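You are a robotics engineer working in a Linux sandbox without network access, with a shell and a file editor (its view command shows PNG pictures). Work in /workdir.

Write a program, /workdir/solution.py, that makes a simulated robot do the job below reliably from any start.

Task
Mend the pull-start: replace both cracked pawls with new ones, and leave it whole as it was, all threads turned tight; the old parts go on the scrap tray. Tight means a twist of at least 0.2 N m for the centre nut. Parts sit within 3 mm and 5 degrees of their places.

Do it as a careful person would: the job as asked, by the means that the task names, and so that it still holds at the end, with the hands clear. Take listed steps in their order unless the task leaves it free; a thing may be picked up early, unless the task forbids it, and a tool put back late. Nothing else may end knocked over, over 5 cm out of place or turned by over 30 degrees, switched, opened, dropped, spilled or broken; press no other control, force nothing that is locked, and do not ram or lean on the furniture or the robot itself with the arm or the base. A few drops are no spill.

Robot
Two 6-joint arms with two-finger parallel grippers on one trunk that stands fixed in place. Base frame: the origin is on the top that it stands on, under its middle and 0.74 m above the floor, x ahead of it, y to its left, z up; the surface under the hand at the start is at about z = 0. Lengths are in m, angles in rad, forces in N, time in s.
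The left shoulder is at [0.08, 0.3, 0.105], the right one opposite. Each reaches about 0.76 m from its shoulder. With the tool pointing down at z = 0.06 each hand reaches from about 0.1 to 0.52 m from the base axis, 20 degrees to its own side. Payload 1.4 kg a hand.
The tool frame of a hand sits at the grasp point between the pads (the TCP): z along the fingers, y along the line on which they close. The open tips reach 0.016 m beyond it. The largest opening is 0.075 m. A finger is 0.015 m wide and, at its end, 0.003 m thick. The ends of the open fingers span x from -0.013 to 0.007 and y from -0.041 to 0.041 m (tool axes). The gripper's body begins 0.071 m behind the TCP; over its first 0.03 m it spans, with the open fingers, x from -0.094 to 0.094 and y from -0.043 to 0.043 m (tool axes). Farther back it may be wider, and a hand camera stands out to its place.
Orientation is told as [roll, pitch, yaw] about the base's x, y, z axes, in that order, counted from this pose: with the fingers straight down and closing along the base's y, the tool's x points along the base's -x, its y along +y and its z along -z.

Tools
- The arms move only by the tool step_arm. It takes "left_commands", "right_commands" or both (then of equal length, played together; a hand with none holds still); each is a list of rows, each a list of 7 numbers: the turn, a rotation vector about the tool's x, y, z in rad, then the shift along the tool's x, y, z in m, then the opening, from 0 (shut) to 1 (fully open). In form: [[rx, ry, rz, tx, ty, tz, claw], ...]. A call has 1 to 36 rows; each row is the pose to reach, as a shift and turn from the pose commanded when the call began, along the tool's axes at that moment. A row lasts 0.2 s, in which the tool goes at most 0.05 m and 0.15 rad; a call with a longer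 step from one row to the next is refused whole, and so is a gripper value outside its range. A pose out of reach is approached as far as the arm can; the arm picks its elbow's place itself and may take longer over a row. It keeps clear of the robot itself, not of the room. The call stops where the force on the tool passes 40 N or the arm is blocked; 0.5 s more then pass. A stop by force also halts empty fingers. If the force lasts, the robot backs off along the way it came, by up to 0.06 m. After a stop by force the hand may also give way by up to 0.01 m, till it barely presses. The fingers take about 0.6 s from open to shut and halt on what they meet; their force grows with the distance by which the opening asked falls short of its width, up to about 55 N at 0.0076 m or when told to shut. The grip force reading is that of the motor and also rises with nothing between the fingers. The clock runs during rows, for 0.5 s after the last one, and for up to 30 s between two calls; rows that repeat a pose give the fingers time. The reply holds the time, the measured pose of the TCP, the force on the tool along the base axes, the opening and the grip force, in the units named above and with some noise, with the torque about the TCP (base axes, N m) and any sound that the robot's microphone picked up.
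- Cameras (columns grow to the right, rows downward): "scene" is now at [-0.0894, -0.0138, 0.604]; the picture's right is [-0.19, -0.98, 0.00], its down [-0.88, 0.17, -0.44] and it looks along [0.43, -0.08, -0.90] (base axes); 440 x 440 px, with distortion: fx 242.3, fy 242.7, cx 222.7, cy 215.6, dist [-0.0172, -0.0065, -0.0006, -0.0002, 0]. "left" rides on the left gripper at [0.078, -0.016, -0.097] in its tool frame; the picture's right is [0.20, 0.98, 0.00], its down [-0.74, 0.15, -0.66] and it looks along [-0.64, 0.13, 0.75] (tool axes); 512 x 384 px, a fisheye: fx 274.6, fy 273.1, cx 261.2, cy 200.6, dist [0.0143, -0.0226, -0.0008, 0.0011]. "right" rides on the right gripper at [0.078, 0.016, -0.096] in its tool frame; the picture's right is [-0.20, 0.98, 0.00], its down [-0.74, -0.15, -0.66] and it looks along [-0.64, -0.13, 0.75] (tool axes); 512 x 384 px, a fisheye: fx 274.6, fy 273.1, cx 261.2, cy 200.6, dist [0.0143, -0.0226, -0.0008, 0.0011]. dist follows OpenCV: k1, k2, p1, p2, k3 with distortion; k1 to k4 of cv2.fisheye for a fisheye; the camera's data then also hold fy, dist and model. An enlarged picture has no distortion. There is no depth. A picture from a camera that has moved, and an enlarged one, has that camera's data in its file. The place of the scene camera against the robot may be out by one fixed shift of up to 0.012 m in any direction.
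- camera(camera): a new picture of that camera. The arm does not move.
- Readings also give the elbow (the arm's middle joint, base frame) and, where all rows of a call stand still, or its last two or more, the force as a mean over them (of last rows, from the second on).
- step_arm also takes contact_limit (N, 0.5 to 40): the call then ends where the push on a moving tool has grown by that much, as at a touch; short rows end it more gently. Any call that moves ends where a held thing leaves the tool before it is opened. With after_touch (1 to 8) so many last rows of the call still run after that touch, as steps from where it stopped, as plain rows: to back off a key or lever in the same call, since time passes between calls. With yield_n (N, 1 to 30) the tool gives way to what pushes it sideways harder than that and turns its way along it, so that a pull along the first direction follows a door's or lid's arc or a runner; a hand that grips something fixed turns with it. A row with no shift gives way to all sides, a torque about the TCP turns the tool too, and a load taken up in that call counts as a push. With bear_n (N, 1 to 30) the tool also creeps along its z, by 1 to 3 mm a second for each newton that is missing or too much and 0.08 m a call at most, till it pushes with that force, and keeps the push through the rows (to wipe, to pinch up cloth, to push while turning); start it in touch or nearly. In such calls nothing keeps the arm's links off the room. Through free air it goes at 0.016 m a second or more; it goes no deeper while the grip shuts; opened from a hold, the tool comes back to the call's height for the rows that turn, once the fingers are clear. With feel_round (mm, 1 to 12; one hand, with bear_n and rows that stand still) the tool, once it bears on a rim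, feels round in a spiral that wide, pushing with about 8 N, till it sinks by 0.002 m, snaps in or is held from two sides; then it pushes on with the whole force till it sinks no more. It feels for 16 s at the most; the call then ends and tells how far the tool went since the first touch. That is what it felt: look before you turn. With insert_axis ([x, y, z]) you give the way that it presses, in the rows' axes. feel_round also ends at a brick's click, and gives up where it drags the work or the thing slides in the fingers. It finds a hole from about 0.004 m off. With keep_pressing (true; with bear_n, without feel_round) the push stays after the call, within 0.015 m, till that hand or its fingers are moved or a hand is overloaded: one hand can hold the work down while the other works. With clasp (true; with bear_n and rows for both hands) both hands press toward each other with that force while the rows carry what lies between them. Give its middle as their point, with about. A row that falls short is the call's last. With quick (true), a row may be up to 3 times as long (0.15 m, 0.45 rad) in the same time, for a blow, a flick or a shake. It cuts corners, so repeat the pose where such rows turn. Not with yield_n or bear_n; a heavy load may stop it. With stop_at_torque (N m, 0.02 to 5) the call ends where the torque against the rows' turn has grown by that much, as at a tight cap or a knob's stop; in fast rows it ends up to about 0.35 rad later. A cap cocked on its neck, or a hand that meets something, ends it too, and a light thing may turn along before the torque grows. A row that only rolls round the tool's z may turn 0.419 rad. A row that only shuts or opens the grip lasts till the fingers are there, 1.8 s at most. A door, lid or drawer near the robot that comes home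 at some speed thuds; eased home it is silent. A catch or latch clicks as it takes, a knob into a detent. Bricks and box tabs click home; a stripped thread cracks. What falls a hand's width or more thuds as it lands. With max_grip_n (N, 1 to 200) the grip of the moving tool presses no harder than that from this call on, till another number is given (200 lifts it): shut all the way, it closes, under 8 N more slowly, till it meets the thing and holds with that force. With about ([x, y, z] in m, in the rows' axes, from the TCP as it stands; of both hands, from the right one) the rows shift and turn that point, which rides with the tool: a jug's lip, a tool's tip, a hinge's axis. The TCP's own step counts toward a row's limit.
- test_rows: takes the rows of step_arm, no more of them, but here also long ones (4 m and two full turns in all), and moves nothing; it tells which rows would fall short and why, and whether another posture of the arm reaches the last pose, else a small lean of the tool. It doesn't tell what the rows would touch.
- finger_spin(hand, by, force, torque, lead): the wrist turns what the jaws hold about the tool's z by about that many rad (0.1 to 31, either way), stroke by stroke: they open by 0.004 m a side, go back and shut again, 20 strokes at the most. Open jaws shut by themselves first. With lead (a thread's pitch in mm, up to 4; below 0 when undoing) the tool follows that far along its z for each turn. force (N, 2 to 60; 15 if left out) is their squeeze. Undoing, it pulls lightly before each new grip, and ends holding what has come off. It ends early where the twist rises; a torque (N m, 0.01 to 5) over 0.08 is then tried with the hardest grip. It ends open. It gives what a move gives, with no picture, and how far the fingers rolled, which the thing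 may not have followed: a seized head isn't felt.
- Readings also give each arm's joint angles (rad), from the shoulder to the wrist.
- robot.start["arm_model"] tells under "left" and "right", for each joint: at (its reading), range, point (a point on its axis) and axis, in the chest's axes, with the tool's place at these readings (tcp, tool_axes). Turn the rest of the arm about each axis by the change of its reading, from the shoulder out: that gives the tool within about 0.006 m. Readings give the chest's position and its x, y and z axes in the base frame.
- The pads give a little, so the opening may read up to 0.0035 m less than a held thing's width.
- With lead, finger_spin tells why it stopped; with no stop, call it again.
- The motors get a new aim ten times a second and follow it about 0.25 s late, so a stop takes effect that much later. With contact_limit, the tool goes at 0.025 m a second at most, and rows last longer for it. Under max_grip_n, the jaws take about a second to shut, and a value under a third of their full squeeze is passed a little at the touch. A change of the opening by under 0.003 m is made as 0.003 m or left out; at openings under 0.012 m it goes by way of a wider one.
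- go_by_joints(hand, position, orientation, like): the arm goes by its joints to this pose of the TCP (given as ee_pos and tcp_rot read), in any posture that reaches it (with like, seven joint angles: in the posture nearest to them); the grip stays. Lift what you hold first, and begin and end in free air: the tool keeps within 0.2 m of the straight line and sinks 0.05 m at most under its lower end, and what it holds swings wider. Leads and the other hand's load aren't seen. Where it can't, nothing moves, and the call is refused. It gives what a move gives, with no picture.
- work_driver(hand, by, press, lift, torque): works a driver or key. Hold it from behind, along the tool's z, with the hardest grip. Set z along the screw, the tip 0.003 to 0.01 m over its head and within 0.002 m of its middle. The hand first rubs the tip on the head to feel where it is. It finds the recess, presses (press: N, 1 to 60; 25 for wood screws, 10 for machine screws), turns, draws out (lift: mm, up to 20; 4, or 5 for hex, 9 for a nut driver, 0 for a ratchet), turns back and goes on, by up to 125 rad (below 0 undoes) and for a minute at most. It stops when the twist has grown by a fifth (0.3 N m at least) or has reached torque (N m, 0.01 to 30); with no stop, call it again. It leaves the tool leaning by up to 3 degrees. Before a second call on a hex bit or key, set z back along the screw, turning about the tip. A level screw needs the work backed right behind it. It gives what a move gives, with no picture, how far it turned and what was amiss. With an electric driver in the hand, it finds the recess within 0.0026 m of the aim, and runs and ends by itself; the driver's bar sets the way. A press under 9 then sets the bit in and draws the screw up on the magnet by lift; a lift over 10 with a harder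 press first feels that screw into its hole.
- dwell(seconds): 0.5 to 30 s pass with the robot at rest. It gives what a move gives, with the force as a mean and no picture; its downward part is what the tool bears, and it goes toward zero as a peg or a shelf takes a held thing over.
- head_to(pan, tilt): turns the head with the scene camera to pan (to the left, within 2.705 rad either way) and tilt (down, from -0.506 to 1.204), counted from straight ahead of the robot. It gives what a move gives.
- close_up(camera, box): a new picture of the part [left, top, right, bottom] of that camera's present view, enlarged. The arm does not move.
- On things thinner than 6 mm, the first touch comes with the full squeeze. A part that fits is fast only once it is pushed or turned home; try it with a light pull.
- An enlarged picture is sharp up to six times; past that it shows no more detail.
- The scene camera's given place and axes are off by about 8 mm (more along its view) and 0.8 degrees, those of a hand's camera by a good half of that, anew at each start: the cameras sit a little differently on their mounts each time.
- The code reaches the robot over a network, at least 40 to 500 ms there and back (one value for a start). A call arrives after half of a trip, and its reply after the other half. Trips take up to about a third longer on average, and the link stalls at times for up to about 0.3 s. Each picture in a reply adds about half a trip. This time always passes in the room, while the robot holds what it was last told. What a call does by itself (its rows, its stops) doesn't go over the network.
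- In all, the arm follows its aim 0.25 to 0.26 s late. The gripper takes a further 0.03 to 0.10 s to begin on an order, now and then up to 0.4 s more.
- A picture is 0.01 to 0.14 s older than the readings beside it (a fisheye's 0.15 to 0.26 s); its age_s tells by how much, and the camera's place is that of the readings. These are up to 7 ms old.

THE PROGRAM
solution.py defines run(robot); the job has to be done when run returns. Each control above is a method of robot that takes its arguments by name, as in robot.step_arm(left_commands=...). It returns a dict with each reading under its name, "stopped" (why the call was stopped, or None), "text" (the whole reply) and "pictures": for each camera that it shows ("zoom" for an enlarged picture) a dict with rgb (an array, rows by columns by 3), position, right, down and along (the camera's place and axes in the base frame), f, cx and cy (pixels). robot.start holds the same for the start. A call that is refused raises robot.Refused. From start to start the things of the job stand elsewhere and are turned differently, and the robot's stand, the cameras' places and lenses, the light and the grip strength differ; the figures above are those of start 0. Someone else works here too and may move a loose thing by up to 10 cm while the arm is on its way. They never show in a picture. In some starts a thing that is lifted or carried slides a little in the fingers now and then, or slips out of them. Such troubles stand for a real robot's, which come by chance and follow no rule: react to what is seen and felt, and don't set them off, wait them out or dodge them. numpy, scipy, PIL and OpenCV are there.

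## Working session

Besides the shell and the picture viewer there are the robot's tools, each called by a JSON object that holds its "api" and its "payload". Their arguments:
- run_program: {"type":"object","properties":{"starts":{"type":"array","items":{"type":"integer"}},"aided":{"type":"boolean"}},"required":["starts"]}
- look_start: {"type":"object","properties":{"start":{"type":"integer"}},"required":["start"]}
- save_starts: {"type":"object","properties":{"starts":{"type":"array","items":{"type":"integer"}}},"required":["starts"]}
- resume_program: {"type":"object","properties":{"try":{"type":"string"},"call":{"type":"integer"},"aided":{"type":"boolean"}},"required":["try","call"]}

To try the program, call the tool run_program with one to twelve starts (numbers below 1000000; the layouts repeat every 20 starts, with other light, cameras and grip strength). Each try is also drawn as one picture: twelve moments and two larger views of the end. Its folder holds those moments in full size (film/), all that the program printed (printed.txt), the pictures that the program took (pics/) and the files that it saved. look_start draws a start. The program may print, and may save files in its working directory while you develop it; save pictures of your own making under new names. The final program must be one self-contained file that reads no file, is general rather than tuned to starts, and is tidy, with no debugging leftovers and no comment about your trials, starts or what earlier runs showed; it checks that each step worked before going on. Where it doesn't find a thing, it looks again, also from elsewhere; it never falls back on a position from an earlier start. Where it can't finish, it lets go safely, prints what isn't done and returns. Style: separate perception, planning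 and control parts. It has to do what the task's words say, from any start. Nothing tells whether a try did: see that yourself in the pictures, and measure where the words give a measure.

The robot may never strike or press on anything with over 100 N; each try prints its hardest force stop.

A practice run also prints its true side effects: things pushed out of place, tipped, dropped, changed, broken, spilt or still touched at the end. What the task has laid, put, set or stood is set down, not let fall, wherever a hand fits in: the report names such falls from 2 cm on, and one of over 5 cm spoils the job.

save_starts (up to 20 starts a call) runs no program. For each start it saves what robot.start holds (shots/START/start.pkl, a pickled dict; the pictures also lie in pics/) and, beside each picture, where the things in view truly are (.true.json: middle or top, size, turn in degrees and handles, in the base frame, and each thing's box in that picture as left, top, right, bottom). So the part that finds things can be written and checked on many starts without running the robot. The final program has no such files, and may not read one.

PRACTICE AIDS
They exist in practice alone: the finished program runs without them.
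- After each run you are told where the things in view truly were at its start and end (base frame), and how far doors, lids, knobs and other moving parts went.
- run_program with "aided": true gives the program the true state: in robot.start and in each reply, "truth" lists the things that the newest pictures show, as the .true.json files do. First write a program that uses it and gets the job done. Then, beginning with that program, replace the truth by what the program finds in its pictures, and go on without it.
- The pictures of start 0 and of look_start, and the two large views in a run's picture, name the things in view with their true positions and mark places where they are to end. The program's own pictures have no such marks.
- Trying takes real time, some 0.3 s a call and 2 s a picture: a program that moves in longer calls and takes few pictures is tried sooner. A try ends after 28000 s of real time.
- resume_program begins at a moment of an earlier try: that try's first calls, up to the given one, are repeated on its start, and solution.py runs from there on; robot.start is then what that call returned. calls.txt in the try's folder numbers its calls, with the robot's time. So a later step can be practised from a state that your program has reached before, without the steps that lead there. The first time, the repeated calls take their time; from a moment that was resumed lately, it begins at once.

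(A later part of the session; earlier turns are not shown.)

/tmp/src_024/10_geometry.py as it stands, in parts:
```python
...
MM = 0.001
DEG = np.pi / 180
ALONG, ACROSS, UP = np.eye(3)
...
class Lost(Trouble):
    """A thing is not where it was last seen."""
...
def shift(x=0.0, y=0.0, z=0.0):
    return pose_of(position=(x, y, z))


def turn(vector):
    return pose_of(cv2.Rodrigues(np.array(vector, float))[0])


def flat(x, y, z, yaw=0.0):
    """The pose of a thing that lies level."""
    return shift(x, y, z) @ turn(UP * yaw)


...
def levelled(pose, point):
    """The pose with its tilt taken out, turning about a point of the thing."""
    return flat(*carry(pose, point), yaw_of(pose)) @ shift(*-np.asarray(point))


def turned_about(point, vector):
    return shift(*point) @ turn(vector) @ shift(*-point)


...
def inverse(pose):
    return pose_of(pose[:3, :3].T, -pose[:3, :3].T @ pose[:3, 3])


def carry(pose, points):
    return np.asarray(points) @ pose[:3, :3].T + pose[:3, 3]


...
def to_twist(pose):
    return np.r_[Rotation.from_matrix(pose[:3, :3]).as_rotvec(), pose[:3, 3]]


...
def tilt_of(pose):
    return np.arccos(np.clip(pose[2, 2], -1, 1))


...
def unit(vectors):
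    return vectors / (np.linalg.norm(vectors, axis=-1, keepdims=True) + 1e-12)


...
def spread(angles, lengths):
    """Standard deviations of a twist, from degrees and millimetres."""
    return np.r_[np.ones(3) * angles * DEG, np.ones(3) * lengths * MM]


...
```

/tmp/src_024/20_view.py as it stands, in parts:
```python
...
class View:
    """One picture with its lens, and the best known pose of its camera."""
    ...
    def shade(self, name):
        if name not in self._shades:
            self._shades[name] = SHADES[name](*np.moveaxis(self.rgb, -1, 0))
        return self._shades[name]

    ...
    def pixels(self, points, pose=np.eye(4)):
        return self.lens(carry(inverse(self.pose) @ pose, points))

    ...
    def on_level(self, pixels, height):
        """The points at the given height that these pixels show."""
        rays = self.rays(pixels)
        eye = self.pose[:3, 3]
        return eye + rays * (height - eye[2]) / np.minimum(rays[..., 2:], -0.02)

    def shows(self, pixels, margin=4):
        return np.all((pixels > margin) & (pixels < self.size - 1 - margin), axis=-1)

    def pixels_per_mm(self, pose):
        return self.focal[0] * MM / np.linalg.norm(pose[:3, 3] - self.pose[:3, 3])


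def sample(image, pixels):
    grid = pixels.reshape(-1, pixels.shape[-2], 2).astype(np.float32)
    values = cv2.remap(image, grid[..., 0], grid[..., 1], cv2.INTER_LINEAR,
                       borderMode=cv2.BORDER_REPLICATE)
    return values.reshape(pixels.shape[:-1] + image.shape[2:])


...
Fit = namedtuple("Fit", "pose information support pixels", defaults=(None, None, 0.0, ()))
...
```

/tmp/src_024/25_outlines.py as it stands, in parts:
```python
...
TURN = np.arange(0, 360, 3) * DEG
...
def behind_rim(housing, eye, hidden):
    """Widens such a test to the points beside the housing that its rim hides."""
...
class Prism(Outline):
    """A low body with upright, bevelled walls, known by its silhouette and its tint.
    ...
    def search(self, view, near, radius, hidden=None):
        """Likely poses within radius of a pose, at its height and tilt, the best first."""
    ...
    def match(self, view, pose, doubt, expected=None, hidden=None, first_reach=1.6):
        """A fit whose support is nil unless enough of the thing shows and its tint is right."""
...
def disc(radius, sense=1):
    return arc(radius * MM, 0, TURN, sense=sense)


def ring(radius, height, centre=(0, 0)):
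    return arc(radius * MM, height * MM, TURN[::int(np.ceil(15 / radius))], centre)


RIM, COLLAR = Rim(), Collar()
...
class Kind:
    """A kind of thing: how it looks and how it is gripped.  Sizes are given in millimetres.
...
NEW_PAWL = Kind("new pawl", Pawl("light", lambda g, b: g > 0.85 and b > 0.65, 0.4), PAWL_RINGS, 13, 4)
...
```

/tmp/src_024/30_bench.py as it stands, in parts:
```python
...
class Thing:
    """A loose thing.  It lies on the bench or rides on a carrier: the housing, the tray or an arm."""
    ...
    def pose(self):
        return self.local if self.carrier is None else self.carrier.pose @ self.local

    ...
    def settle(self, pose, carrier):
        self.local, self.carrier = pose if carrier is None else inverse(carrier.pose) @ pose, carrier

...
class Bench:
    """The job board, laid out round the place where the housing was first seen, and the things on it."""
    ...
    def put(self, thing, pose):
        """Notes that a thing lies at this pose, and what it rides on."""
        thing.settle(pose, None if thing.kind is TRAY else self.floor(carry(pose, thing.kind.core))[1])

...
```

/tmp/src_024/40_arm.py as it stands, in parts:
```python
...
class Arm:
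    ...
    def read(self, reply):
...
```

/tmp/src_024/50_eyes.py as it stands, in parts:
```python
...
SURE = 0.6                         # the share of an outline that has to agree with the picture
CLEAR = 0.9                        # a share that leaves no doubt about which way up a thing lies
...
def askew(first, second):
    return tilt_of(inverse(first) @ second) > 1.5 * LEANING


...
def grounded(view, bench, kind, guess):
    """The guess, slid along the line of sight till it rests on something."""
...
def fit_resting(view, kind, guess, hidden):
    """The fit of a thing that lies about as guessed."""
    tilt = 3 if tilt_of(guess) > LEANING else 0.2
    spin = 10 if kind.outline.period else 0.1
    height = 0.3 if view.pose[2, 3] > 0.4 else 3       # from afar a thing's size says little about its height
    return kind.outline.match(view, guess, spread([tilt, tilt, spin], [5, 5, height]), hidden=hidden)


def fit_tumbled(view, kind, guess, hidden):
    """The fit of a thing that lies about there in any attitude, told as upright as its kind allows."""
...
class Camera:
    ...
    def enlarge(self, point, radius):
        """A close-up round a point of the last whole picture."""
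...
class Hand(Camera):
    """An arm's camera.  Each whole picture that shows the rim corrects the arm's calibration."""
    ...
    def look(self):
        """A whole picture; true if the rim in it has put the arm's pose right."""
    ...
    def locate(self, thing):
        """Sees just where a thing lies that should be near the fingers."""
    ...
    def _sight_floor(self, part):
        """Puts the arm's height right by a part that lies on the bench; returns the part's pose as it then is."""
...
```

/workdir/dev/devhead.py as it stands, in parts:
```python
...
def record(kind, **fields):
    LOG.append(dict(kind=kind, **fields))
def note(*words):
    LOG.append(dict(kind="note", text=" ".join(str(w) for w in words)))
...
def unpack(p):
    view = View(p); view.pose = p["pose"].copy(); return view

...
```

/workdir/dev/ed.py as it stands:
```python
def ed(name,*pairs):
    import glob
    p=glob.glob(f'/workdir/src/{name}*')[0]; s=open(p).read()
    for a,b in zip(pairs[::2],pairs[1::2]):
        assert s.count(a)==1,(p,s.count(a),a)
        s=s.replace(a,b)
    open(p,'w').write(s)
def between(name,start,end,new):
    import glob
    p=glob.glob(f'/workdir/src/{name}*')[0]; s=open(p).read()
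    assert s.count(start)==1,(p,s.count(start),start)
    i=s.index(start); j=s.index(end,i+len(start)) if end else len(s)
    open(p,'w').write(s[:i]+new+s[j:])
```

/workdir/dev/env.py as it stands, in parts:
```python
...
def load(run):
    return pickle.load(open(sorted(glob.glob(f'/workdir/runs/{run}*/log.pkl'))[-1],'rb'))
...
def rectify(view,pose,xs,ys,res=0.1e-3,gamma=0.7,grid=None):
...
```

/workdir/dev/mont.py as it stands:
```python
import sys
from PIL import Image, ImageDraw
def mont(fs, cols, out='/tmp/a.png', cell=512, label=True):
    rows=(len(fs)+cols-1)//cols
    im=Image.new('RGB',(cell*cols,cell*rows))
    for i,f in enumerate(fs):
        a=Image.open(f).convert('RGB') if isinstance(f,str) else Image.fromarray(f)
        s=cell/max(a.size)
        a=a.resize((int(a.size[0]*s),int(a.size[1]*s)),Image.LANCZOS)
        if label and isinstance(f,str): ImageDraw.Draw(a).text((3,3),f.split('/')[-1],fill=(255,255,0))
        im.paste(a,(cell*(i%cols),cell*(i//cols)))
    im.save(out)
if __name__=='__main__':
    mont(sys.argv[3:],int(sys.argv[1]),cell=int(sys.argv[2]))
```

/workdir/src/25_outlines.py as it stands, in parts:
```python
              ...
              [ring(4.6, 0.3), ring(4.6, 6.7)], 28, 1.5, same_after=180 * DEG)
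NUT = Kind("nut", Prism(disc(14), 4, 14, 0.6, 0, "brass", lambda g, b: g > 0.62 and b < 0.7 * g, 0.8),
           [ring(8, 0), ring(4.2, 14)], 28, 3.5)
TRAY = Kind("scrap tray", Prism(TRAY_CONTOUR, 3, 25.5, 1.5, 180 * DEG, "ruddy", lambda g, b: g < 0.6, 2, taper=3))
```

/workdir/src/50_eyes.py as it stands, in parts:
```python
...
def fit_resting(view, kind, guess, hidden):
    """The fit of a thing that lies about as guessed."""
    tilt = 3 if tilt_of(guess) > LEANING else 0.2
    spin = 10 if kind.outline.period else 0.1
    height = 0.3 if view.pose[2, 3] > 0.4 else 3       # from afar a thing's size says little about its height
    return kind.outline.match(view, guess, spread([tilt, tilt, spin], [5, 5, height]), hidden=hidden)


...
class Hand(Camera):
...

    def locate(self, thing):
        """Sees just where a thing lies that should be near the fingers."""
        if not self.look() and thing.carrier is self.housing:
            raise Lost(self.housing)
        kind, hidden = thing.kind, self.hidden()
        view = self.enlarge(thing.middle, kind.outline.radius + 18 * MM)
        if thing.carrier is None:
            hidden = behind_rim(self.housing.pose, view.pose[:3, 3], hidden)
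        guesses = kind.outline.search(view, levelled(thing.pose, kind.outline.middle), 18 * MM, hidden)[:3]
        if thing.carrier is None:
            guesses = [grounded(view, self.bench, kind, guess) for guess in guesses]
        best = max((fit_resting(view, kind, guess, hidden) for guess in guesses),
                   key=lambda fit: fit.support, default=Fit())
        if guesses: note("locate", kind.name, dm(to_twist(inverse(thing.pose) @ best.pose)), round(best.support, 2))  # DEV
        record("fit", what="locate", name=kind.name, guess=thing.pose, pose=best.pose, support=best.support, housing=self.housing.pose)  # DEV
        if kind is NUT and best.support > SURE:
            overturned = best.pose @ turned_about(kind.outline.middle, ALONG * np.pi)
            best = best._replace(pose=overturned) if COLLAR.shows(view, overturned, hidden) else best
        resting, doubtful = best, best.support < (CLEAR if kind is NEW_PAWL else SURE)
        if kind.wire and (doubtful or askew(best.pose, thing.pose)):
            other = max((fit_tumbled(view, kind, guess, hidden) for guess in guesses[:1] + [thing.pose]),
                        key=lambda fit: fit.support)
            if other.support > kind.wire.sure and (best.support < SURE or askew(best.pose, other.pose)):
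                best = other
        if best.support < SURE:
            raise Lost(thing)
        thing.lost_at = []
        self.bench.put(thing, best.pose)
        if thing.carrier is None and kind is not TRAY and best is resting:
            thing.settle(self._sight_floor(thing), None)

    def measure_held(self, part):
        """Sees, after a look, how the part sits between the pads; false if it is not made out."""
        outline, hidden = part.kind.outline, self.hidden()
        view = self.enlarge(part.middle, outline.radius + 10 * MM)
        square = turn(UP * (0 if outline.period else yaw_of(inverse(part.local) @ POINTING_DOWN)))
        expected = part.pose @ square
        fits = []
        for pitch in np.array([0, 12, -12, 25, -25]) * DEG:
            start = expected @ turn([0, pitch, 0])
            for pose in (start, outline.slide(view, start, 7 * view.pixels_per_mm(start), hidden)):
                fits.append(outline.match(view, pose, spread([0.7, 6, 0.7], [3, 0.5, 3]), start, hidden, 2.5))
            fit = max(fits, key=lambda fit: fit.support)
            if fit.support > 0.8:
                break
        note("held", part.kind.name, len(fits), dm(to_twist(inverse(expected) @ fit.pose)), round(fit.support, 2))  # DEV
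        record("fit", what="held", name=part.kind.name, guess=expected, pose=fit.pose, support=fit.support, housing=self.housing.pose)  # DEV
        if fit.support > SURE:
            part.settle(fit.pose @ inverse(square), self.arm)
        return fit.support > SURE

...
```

View /tmp/a.png

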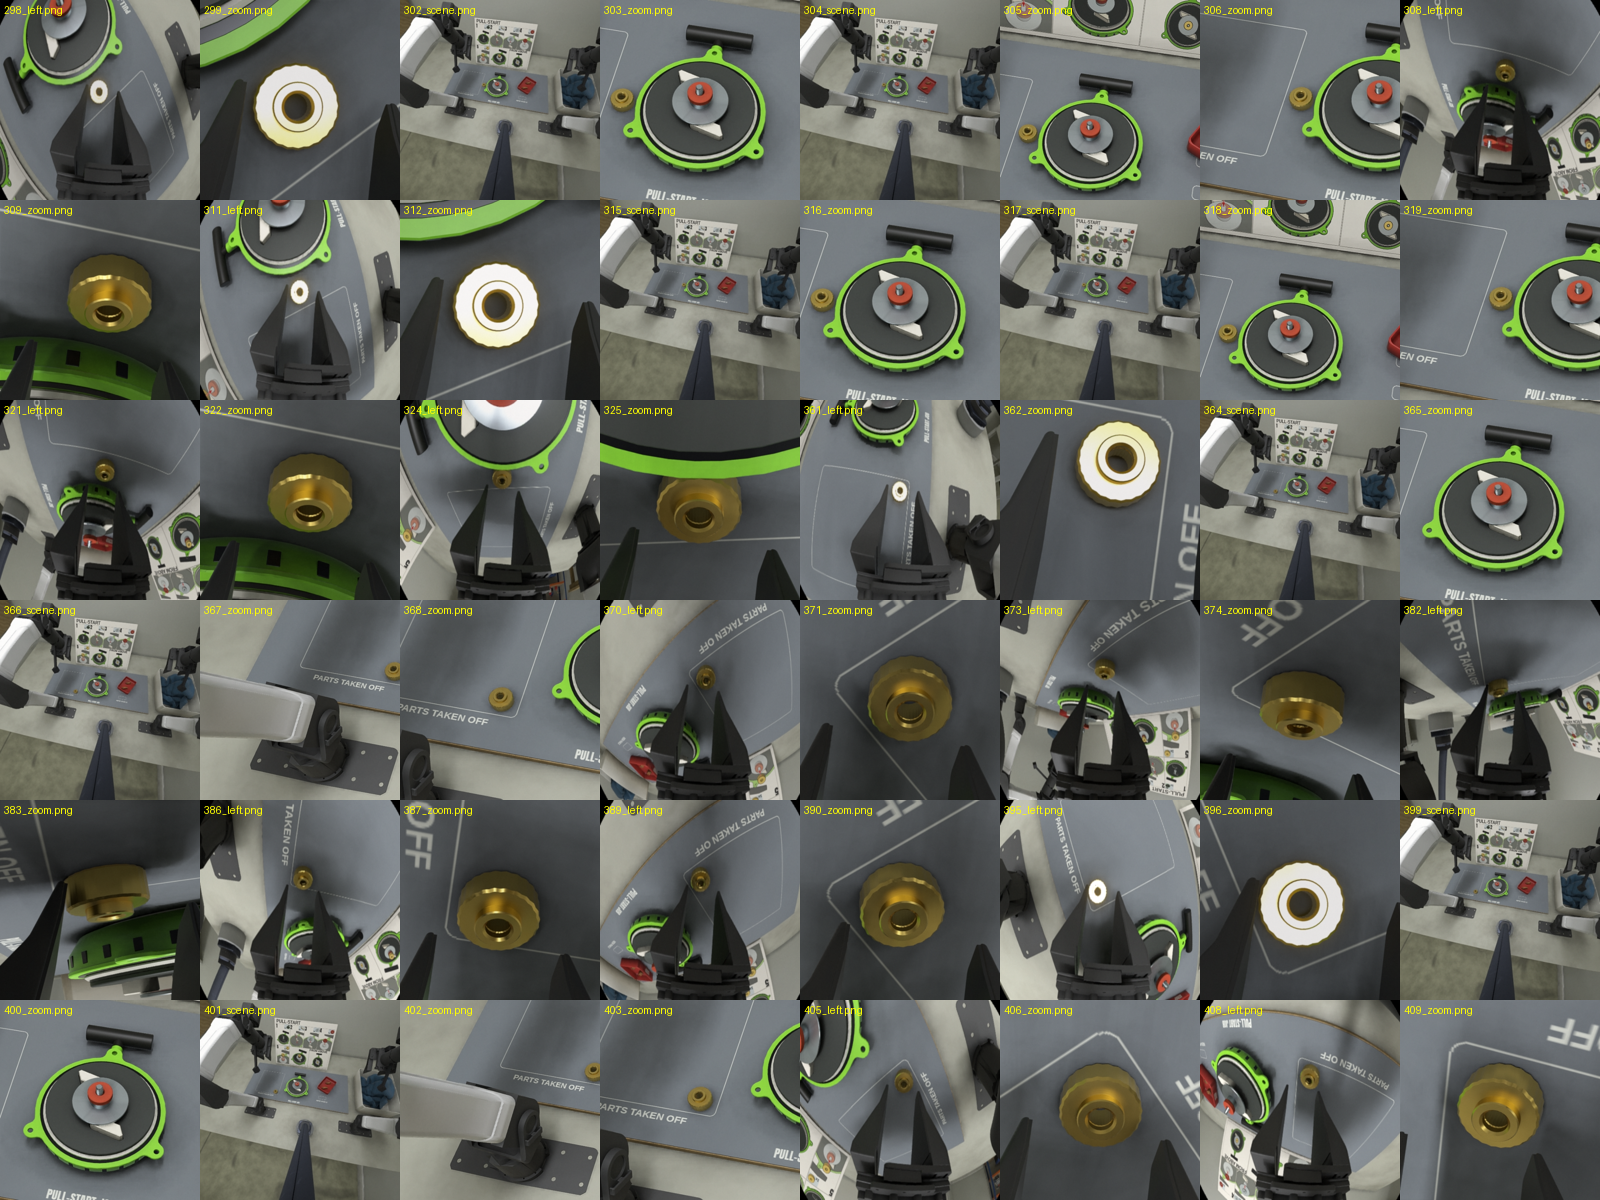

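```bash
cd /workdir; cat exp/nutflip.py; ls runs | grep ^017; grep -n "def shade" -A28 src/20_view.py; sed -n '/^class Outline/,$p' src/20_view.py | head -120
```

```text
SKIP = tuple(range(3, 11)); STOP_AFTER = 11
Thing.lost_at = []
017_start127
32:    def shade(self, name):
33-        if name not in self._shades:
34-            self._shades[name] = SHADES[name](*np.moveaxis(self.rgb, -1, 0))
35-        return self._shades[name]
36-
37-    def blurred(self, name, width):
38-        if (name, width) not in self._shades:
39-            self._shades[name, width] = cv2.GaussianBlur(self.shade(name), (0, 0), width)
40-        return self._shades[name, width]
41-
42-    def _bend(self, angle):
43-        return 1 + sum(k * angle ** (2 * n + 2) for n, k in enumerate(self.dist[:4]))
44-
45-    def lens(self, points):
46-        """Pixels of points that are given in the camera's axes."""
47-        if self.model == "fisheye":
48-            off_axis = np.hypot(points[..., 0], points[..., 1]) + 1e-12
49-            angle = np.arctan2(off_axis, points[..., 2])
50-            plane = points[..., :2] * (angle * self._bend(angle) / off_axis)[..., None]
51-        else:
52-            plane = points[..., :2] / np.maximum(points[..., 2:], MM)
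53-            if self.model == "radial":
54-                k1, k2, p1, p2, k3 = self.dist
55-                x, y = plane[..., 0], plane[..., 1]
56-                r2 = x * x + y * y
57-                gain = 1 + r2 * (k1 + r2 * (k2 + r2 * k3))
58-                plane = np.stack([x * gain + 2 * p1 * x * y + p2 * (r2 + 2 * x * x),
59-                                  y * gain + p1 * (r2 + 2 * y * y) + 2 * p2 * x * y], -1)
60-        return plane * self.focal + self.centre
class Outline:
    """What a kind of thing looks like: its edges as seen from an eye, and the shade they show in."""
    shade = "colour"
    faintest, ample = 3.0, np.inf      # the weakest edge that counts, and the strength that is enough

    def edges(self, eye):
        raise NotImplementedError

    def visible(self, view, pose, hidden=None):
        edges = self.edges(carry(inverse(pose), view.pose[:3, 3]))
        shown = view.shows(view.pixels(edges.points, pose))
        if hidden is not None:
            shown &= ~hidden(carry(pose, edges.points))
        return only(edges, shown)

    def scores(self, view, pose, blur, hidden=None, moves=np.zeros((1, 2))):
        """How well the edges lie on those of the blurred picture, after each of these moves in pixels."""
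        edges, image = self.visible(view, pose, hidden), view.blurred(self.shade, blur)
        if len(edges.points) < 12:
            return np.zeros(len(moves))
        pixels, normals = drawn(view, edges, pose)
        places, span = pixels[:, None] + moves[None], blur * normals[:, None]
        strength = signed(sample(image, places + span) - sample(image, places - span), edges.sense)
        return np.mean(strength / (np.abs(strength) + 4 * self.faintest), axis=0)

    def slide(self, view, pose, reach, hidden=None, grain=14):
        """Slides the outline over the picture, by up to reach pixels, to where it fits best."""
        edges = self.visible(view, pose, hidden)
        if len(edges.points) < 12:
            return pose
        step = max(1.0, reach / grain)
        steps = np.arange(-reach, reach + 0.1, step)
        moves = np.stack(np.meshgrid(steps, steps), -1).reshape(-1, 2)
        best = moves[np.argmax(self.scores(view, pose, step, hidden, moves))]
        middle = view.pixels(edges.points, pose).mean(0)
        before, after = view.rays(np.array([middle, middle + best]))
        distance = np.linalg.norm(carry(pose, edges.points).mean(0) - view.pose[:3, 3])
        return shift(*(distance * (after - before))) @ pose

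    def spin(self, view, pose, reach, hidden=None):
        """Turns the outline about its axis, by up to reach, to where it fits best."""
        poses = [pose @ turn(UP * angle) for angle in np.arange(-reach, reach, 2 * DEG)]
        return max(poses, key=lambda turned: self.scores(view, turned, 2, hidden).item())

    def fit(self, view, pose, doubt, reaches, expected=None, hidden=None, noise=0.6):
        """Refines a pose; doubt is how far it may be from the expected one, in the thing's axes."""
        expected = pose if expected is None else expected
        prior = np.diag(doubt ** -2.0)
        for reach in reaches:
            edges = self.visible(view, pose, hidden)
            if len(edges.points) < 12:
                return Fit(pose)
            pixels, normals = drawn(view, edges, pose)
            offsets, strength = find_edges(view.shade(self.shade), pixels, normals, edges.sense, reach, self.ample)
            targets = pixels + offsets[:, None] * normals
            trust = np.clip(strength / self.faintest - 0.7, 0, 1)

            def misses(candidate):
                return np.sum((view.pixels(edges.points, candidate) - targets) * normals, -1)

            for _ in range(4):
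                miss = misses(pose)
                slopes = np.stack([misses(pose @ from_twist(nudge)) - miss
                                   for nudge in np.eye(6) * 1e-6], -1) / 1e-6
                weights = trust / (1 + (miss / (0.3 * reach)) ** 2) / max(noise, 0.2 * reach) ** 2
                information = slopes.T @ (weights[:, None] * slopes)
                pull = slopes.T @ (weights * miss) + prior @ to_twist(inverse(expected) @ pose)
                pose = pose @ from_twist(-np.linalg.solve(information + prior, pull))
        agree = (np.abs(misses(pose)) < 0.5 * reach) & (trust > 0.3)
        return Fit(pose, information, agree.mean(), targets[agree])
```

```bash
cd /workdir; grep -n "^SHADES" -A10 src/20_view.py; cat dev/env.py; cat > /tmp/e.py <<'EOF'
exec(open('/workdir/dev/ed.py').read())
ed('25','''TRAY = Kind("scrap tray"''','''GLARING_NUT = Kind("nut", Prism(disc(14), 4, 14, 0.6, 0, "light", lambda g, b: g > 0.85, 0.8), NUT_RINGS, 28, 3.5)
TRAY = Kind("scrap tray"''',
'''NUT = Kind("nut", Prism(disc(14), 4, 14, 0.6, 0, "brass", lambda g, b: g > 0.62 and b < 0.7 * g, 0.8),
           [ring(8, 0), ring(4.2, 14)], 28, 3.5)''','''NUT_RINGS = [ring(8, 0), ring(4.2, 14)]
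NUT = Kind("nut", Prism(disc(14), 4, 14, 0.6, 0, "brass", lambda g, b: g > 0.62 and b < 0.7 * g, 0.8),
           NUT_RINGS, 28, 3.5)
# Seen from straight above, the brass mirrors the lamp and looks white.''')
between('50','''    def locate(self, thing):''','''    def measure_held''','''    def locate(self, thing):
        """Sees just where a thing lies that should be near the fingers."""
        if not self.look() and thing.carrier is self.housing:
            raise Lost(self.housing)
        kind, hidden = thing.kind, self.hidden()
        view = self.enlarge(thing.middle, kind.outline.radius + 18 * MM)
        if thing.carrier is None:
            hidden = behind_rim(self.housing.pose, view.pose[:3, 3], hidden)
        fit, rests = self._fit_near(view, thing, kind, hidden)
        if kind is NUT and fit.support < SURE:
            fit, rests = self._fit_near(view, thing, GLARING_NUT, hidden)
        if fit.support < SURE:
            raise Lost(thing)
        thing.lost_at = []
        self.bench.put(thing, fit.pose)
        if thing.carrier is None and kind is not TRAY and rests:
            thing.settle(self._sight_floor(thing), None)

    def _fit_near(self, view, thing, kind, hidden):
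        """The best fit near where a thing should lie, and whether that is one of a thing at rest on its face."""
        guesses = kind.outline.search(view, levelled(thing.pose, kind.outline.middle), 18 * MM, hidden)[:3]
        if thing.carrier is None:
            guesses = [grounded(view, self.bench, kind, guess) for guess in guesses]
        best = max((fit_resting(view, kind, guess, hidden) for guess in guesses),
                   key=lambda fit: fit.support, default=Fit())
        if guesses: note("locate", kind.name, dm(to_twist(inverse(thing.pose) @ best.pose)), round(best.support, 2), round(tilt_of(best.pose) / DEG))  # DEV
        record("fit", what="locate", name=kind.name, guess=thing.pose, pose=best.pose, support=best.support, housing=self.housing.pose)  # DEV
        doubtful = best.support < (CLEAR if kind is NEW_PAWL else SURE)
        if kind.wire and (doubtful or askew(best.pose, thing.pose)):
            other = max((fit_tumbled(view, kind, guess, hidden) for guess in guesses[:1] + [thing.pose]),
                        key=lambda fit: fit.support)
            if other.support > kind.wire.sure and (best.support < SURE or askew(best.pose, other.pose)):
                return other, False
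        return best, True

''')
ed('50','''    return kind.outline.match(view, guess, spread([tilt, tilt, spin], [5, 5, height]), hidden=hidden)
''','''    fit = kind.outline.match(view, guess, spread([tilt, tilt, spin], [5, 5, height]), hidden=hidden)
    if kind.name == NUT.name and fit.support > SURE:
        overturned = fit.pose @ turned_about(kind.outline.middle, ALONG * np.pi)
        if COLLAR.shows(view, overturned, hidden):
            return fit._replace(pose=overturned)
    return fit
''')
EOF
python3 /tmp/e.py
```

```text
7:SHADES = {
8-    "green": lambda r, g, b: g - b,
9-    "brass": lambda r, g, b: np.min([g - b, 3 * r - 2 * g - b, 2.5 * g - r - 1.5 * b], 0).clip(0),
10-    "red": lambda r, g, b: r - g,
11-    "ruddy": lambda r, g, b: 150 * (r - g) / (r + g + 20),
12-    "brown": lambda r, g, b: 2 * np.minimum(r - g, g - b).clip(0),
13-    "light": lambda r, g, b: (r + g + b) / 3,
14-}
15-
16-
17-class View:
import sys,glob; sys.path.insert(0,'/workdir/dev')
import build
exec(compile(build.source(),'src','exec'))
from mont import mont
def load(run):
    return pickle.load(open(sorted(glob.glob(f'/workdir/runs/{run}*/log.pkl'))[-1],'rb'))
class Fake:
    def __init__(s,start): s.start=start
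def overlay(view,outline,pose,hidden=None,gamma=0.7,scale=1,img=None,col=(255,0,255)):
    if img is None: img=cv2.resize((255*(view.rgb/255)**gamma).astype(np.uint8),None,fx=scale,fy=scale,interpolation=cv2.INTER_CUBIC)
    e=outline.visible(view,pose,hidden)
    for p in view.pixels(e.points,pose): cv2.circle(img,tuple(int(round(v*16)) for v in (p+.5)*scale-.5),10,col,-1,cv2.LINE_AA,4)
    return img
def rectify(view,pose,xs,ys,res=0.1e-3,gamma=0.7,grid=None):
    X,Y=np.meshgrid(np.arange(xs[0],xs[1],res),np.arange(ys[1],ys[0],-res))
    P=view.pixels(np.stack([X,Y,0*X],-1),pose).astype(np.float32)
    img=cv2.remap((255*(view.rgb/255)**gamma).astype(np.uint8),P[...,0],P[...,1],cv2.INTER_CUBIC)
    if grid:
        for gx in np.arange(np.ceil(xs[0]/grid)*grid,xs[1],grid):
            for gy in np.arange(np.ceil(ys[0]/grid)*grid,ys[1],grid):
                cv2.circle(img,(int(round((gx-xs[0])/res)),int(round((ys[1]-gy)/res))),2 if abs(gx)>1e-9 and abs(gy)>1e-9 else 3,(0,255,255),-1)
    return img
def views(run):
    return [(unpack(e['view']),e) for e in load(run)['log'] if e['kind']=='view']
```

{"api": "save_starts", "payload": {"starts": [5415]}}

```text
shots/5415: start.pkl, pics/000_scene.true.json, pics/000_right.true.json, pics/000_left.true.json
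```

```bash
cd /workdir; cat > /tmp/t.py <<'EOF'
exec(open('/workdir/dev/env.py').read())
import json,os
from PIL import Image
def pic(run,n):
    f=glob.glob(f'/workdir/runs/{run}/pics/{n:03d}_*.png')[0]; j=json.load(open(f[:-3]+'json')); j['rgb']=np.array(Image.open(f).convert('RGB'))
    v=View(j); v.pose=v.told_pose; return v
bench=Bench(flat(0.265,0.1,0,0)); H=Hand.__new__(Hand); H.bench=bench; H.housing=bench.housing
for n,(u,w) in {299:(97,105),312:(95,106),362:(117,63),396:(101,103),309:(110,92),371:(110,98),374:(102,103),409:(102,105)}.items():
    v=pic('025_start5415',n); p=v.on_level(np.array([u,w])/200*v.size,0.016)
    bench.housing.pose=flat(0.265,-0.1,0,0)
    th=Thing(NUT,flat(*p[:2],0.025)@turn(ALONG*np.pi)); out=[]
    for k in (NUT,GLARING_NUT):
        t=time.process_time(); f,r=H._fit_near(v,th,k,None); out.append((round(f.support,2),r,round(tilt_of(f.pose)/DEG),(carry(f.pose,k.outline.middle)-p).round(4)*1000,round(time.process_time()-t,1)))
    print(n,*out)
def collar(v,guess):
    f=NUT.outline.match(v,guess,spread([.2,.2,.1],[5,5,.3]))
    o=f.pose@turned_about(NUT.outline.middle,ALONG*np.pi); reaches=np.maximum(np.array([0.8,0.6,0.4])*v.pixels_per_mm(o),1.5)
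    return round(f.support,2),round(COLLAR.fit(v,o,spread(0.1,0.3),reaches).support,2)
for n,(u,w) in {306:(100,97),319:(100,97),368:(100,98),403:(100,98),305:(28,131),318:(28,131)}.items():
    v=pic('025_start5415',n); p=v.on_level(np.array([u,w])/200*v.size,0.02); g=NUT.outline.search(v,flat(*p[:2],0.011),0.01)[0]; print('head, overturned',n,collar(v,g),v.pixels_per_mm(g).round(1))
res=[]
for run in sorted(os.listdir('/workdir/runs')):
    if run[:3] not in('015','016','018','023') or not os.path.exists(f'/workdir/runs/{run}/log.pkl'): continue
    L=load(run)['log']; T=None; seen=0
    for e in L:
        if e['kind']=='truth':
            for t in e['truth']:
                if t['name']=='centre nut': T=t
        if e['kind']=='view' and e['name']=='scene' and T and not T.get('tilt') and seen<3:
            v=unpack(e['view']); p=np.array(T['centre'])
            if v.size[0]>0 and v.pixels_per_mm(shift(*p))>1 and v.shows(v.pixels(p[None])).all() and (p[2]<0.06 or seen==0):
                g=NUT.outline.search(v,flat(*p[:2],p[2]-0.007),0.012)
                if g:
                    c=collar(v,g[0])
                    if c[0]>0.6: res.append((c[1],round(float(v.pixels_per_mm(g[0])),1))); seen+=1
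print('upright',len(res),sorted(res)[-8:])
EOF
python3 /tmp/t.py 2>&1 | sed 's/np.float64//g; s/array//g' | cut -c1-220
```

```text
299 (0.0, True, 0, ([ 0.3,  0.5, -5.9]), 8.3) ((1.0), True, 180, ([ -0.2,   0.9, -14.5]), 0.1)
312 (0.0, True, 0, ([-0.7,  0.1, -5.7]), 8.3) ((1.0), True, 180, ([ -1.4,   0.4, -14.2]), 0.1)
362 (0.0, True, 0, ([-0.8, -1.2, -6.2]), 8.2) ((0.9), False, 179, ([ -1.7,  -3.7, -14.9]), 7.8)
396 (0.0, True, 0, ([ 0.2, -0.6, -7.2]), 7.6) ((1.0), True, 180, ([  0.8,  -1.2, -15.8]), 0.0)
309 ((0.98), True, 180, ([ 0.4, -2.5, -0.7]), 0.1) ((0.94), True, 180, ([ 0.3, -2.4, -0.4]), 0.1)
371 ((0.98), True, 180, ([ 2.8, -2. , -4.5]), 0.0) ((0.88), False, 36, ([ 1.6, -1.6, -2.3]), 8.8)
374 ((0.82), True, 180, ([-1.1,  1.8,  2.5]), 0.0) ((0.55), True, 0, ([-1.1,  1.8,  2.4]), 8.6)
409 ((0.98), True, 180, ([ 3.1, -0.7, -2.5]), 0.0) ((0.94), False, 179, ([ 2.4, -0.6, -2. ]), 8.8)
head, overturned 306 ((0.67), (0.65)) 1.8
head, overturned 319 ((0.69), (0.68)) 1.8
head, overturned 368 ((0.57), (0.52)) 1.8
head, overturned 403 ((0.62), (0.45)) 1.8
head, overturned 305 ((0.64), (0.67)) 1.4
head, overturned 318 ((0.63), (0.65)) 1.4
upright 73 [((0.15), 1.5), ((0.15), 1.5), ((0.15), 1.8), ((0.17), 1.2), ((0.17), 1.8), ((0.23), 1.4), ((0.25), 1.1), ((0.31), 1.3)]
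```

```bash
cd /workdir; cat > /tmp/t2.py <<'EOF'
exec(open('/tmp/t.py').read().split('for n,(u,w) in {299')[0])
for n,(u,w) in {299:(97,105),312:(95,106),396:(101,103),371:(110,98),409:(102,105)}.items():
    v=pic('025_start5415',n); p=v.on_level(np.array([u,w])/200*v.size,0.021)
    face=Prism(disc(13),0,0,0,0,"light" if n in(299,312,396) else "colour",lambda g,b:True,0.8)
    g=face.search(v,flat(*p),0.008)[0]; f=face.match(v,g,spread(0.1,[5,5,0.01]))
    # radial profiles: face level and collar level
    out=[]
    for dz in (0,0.004):
        r=np.arange(3,16,0.1)*MM; P=np.stack([r[:,None]*np.cos(TURN),r[:,None]*np.sin(TURN),np.full((len(r),len(TURN)),dz)],-1)
        prof=np.median(sample(v.shade("light"),v.pixels(P,f.pose)),1); out.append(prof)
    d=np.diff(out[0]); k=np.argmin(np.where(r[1:]>0.011,d,0)); m=np.argmin(np.where((r>0.0065)&(r<0.009),out[1],999))
    print(n,'view off vertical',round(np.degrees(np.arccos(unit(v.pose[:3,3]-p)[2]))),'face edge',round(r[k]/MM+.05,2),'dark ring',round(r[m]/MM,2),'bright',out[0][75].round(), 'cam z',v.pose[2,3].round(3))
    if n in (396,371): cv2.imwrite(f'/tmp/r{n}.png',rectify(v,f.pose,(-.018,.018),(-.018,.018),0.07e-3,1.0)[...,::-1])
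cv2.imwrite('/tmp/a.png',np.hstack([cv2.imread('/tmp/r396.png'),cv2.imread('/tmp/r371.png')]))
EOF
python3 /tmp/t2.py
```

```text
299 view off vertical 4 face edge 12.75 dark ring 7.5 bright 226.0 cam z 0.18
312 view off vertical 5 face edge 12.75 dark ring 7.5 bright 244.0 cam z 0.178
396 view off vertical 4 face edge 12.65 dark ring 7.3 bright 227.0 cam z 0.177
371 view off vertical 31 face edge 13.25 dark ring 6.5 bright 61.0 cam z 0.152
409 view off vertical 38 face edge 13.25 dark ring 7.2 bright 100.0 cam z 0.139
```

View /tmp/a.png

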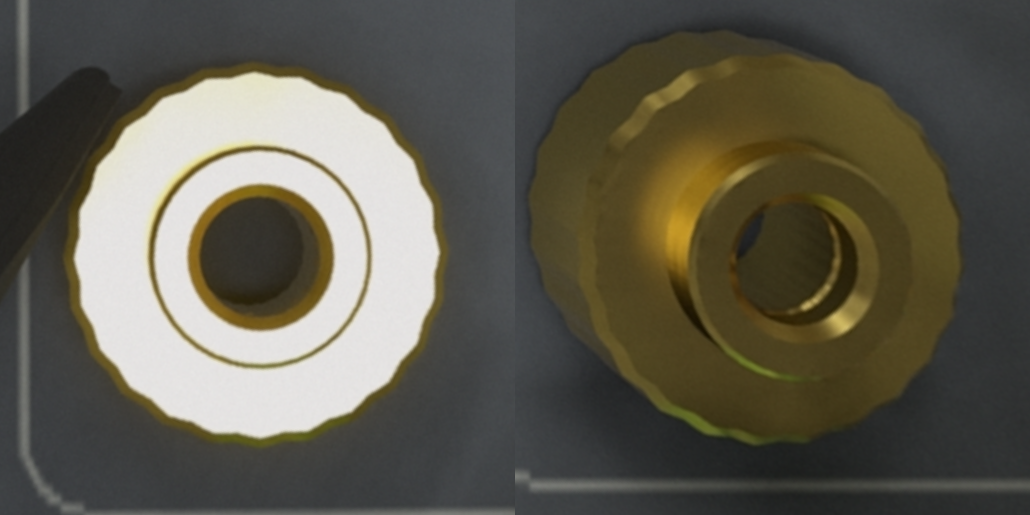

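```bash
cd /workdir; ls; diff -r src /tmp/src_024; cmp solution.py /tmp/final_024.py && echo same; wc -l src/*
```

```text
dev
exp
pics
runs
shots
solution.py
src
start0
diff -r src/25_outlines.py /tmp/src_024/25_outlines.py
317d316
< NUT_RINGS = [ring(8, 0), ring(4.2, 14)]
319,321c318
<            NUT_RINGS, 28, 3.5)
< # Seen from straight above, the brass mirrors the lamp and looks white.
< GLARING_NUT = Kind("nut", Prism(disc(14), 4, 14, 0.6, 0, "light", lambda g, b: g > 0.85, 0.8), NUT_RINGS, 28, 3.5)
---
>            [ring(8, 0), ring(4.2, 14)], 28, 3.5)
diff -r src/50_eyes.py /tmp/src_024/50_eyes.py
63,68c63
<     fit = kind.outline.match(view, guess, spread([tilt, tilt, spin], [5, 5, height]), hidden=hidden)
<     if kind.name == NUT.name and fit.support > SURE:
<         overturned = fit.pose @ turned_about(kind.outline.middle, ALONG * np.pi)
<         if COLLAR.shows(view, overturned, hidden):
<             return fit._replace(pose=overturned)
<     return fit
---
>     return kind.outline.match(view, guess, spread([tilt, tilt, spin], [5, 5, height]), hidden=hidden)
251,262d245
<         fit, rests = self._fit_near(view, thing, kind, hidden)
<         if kind is NUT and fit.support < SURE:
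<             fit, rests = self._fit_near(view, thing, GLARING_NUT, hidden)
<         if fit.support < SURE:
<             raise Lost(thing)
<         thing.lost_at = []
<         self.bench.put(thing, fit.pose)
<         if thing.carrier is None and kind is not TRAY and rests:
<             thing.settle(self._sight_floor(thing), None)
< 
<     def _fit_near(self, view, thing, kind, hidden):
<         """The best fit near where a thing should lie, and whether that is one of a thing at rest on its face."""
268c251
<         if guesses: note("locate", kind.name, dm(to_twist(inverse(thing.pose) @ best.pose)), round(best.support, 2), round(tilt_of(best.pose) / DEG))  # DEV
---
>         if guesses: note("locate", kind.name, dm(to_twist(inverse(thing.pose) @ best.pose)), round(best.support, 2))  # DEV
270c253,256
<         doubtful = best.support < (CLEAR if kind is NEW_PAWL else SURE)
---
>         if kind is NUT and best.support > SURE:
>             overturned = best.pose @ turned_about(kind.outline.middle, ALONG * np.pi)
>             best = best._replace(pose=overturned) if COLLAR.shows(view, overturned, hidden) else best
>         resting, doubtful = best, best.support < (CLEAR if kind is NEW_PAWL else SURE)
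275,276c261,267
<                 return other, False
<         return best, True
---
>                 best = other
>         if best.support < SURE:
>             raise Lost(thing)
>         thing.lost_at = []
>         self.bench.put(thing, best.pose)
>         if thing.carrier is None and kind is not TRAY and best is resting:
>             thing.settle(self._sight_floor(thing), None)
same
   132 src/10_geometry.py
   234 src/20_view.py
   322 src/25_outlines.py
   191 src/30_bench.py
   313 src/40_arm.py
   341 src/50_eyes.py
   236 src/60_planner.py
   311 src/70_handler.py
   198 src/80_nut.py
    96 src/90_job.py
  2374 total
```

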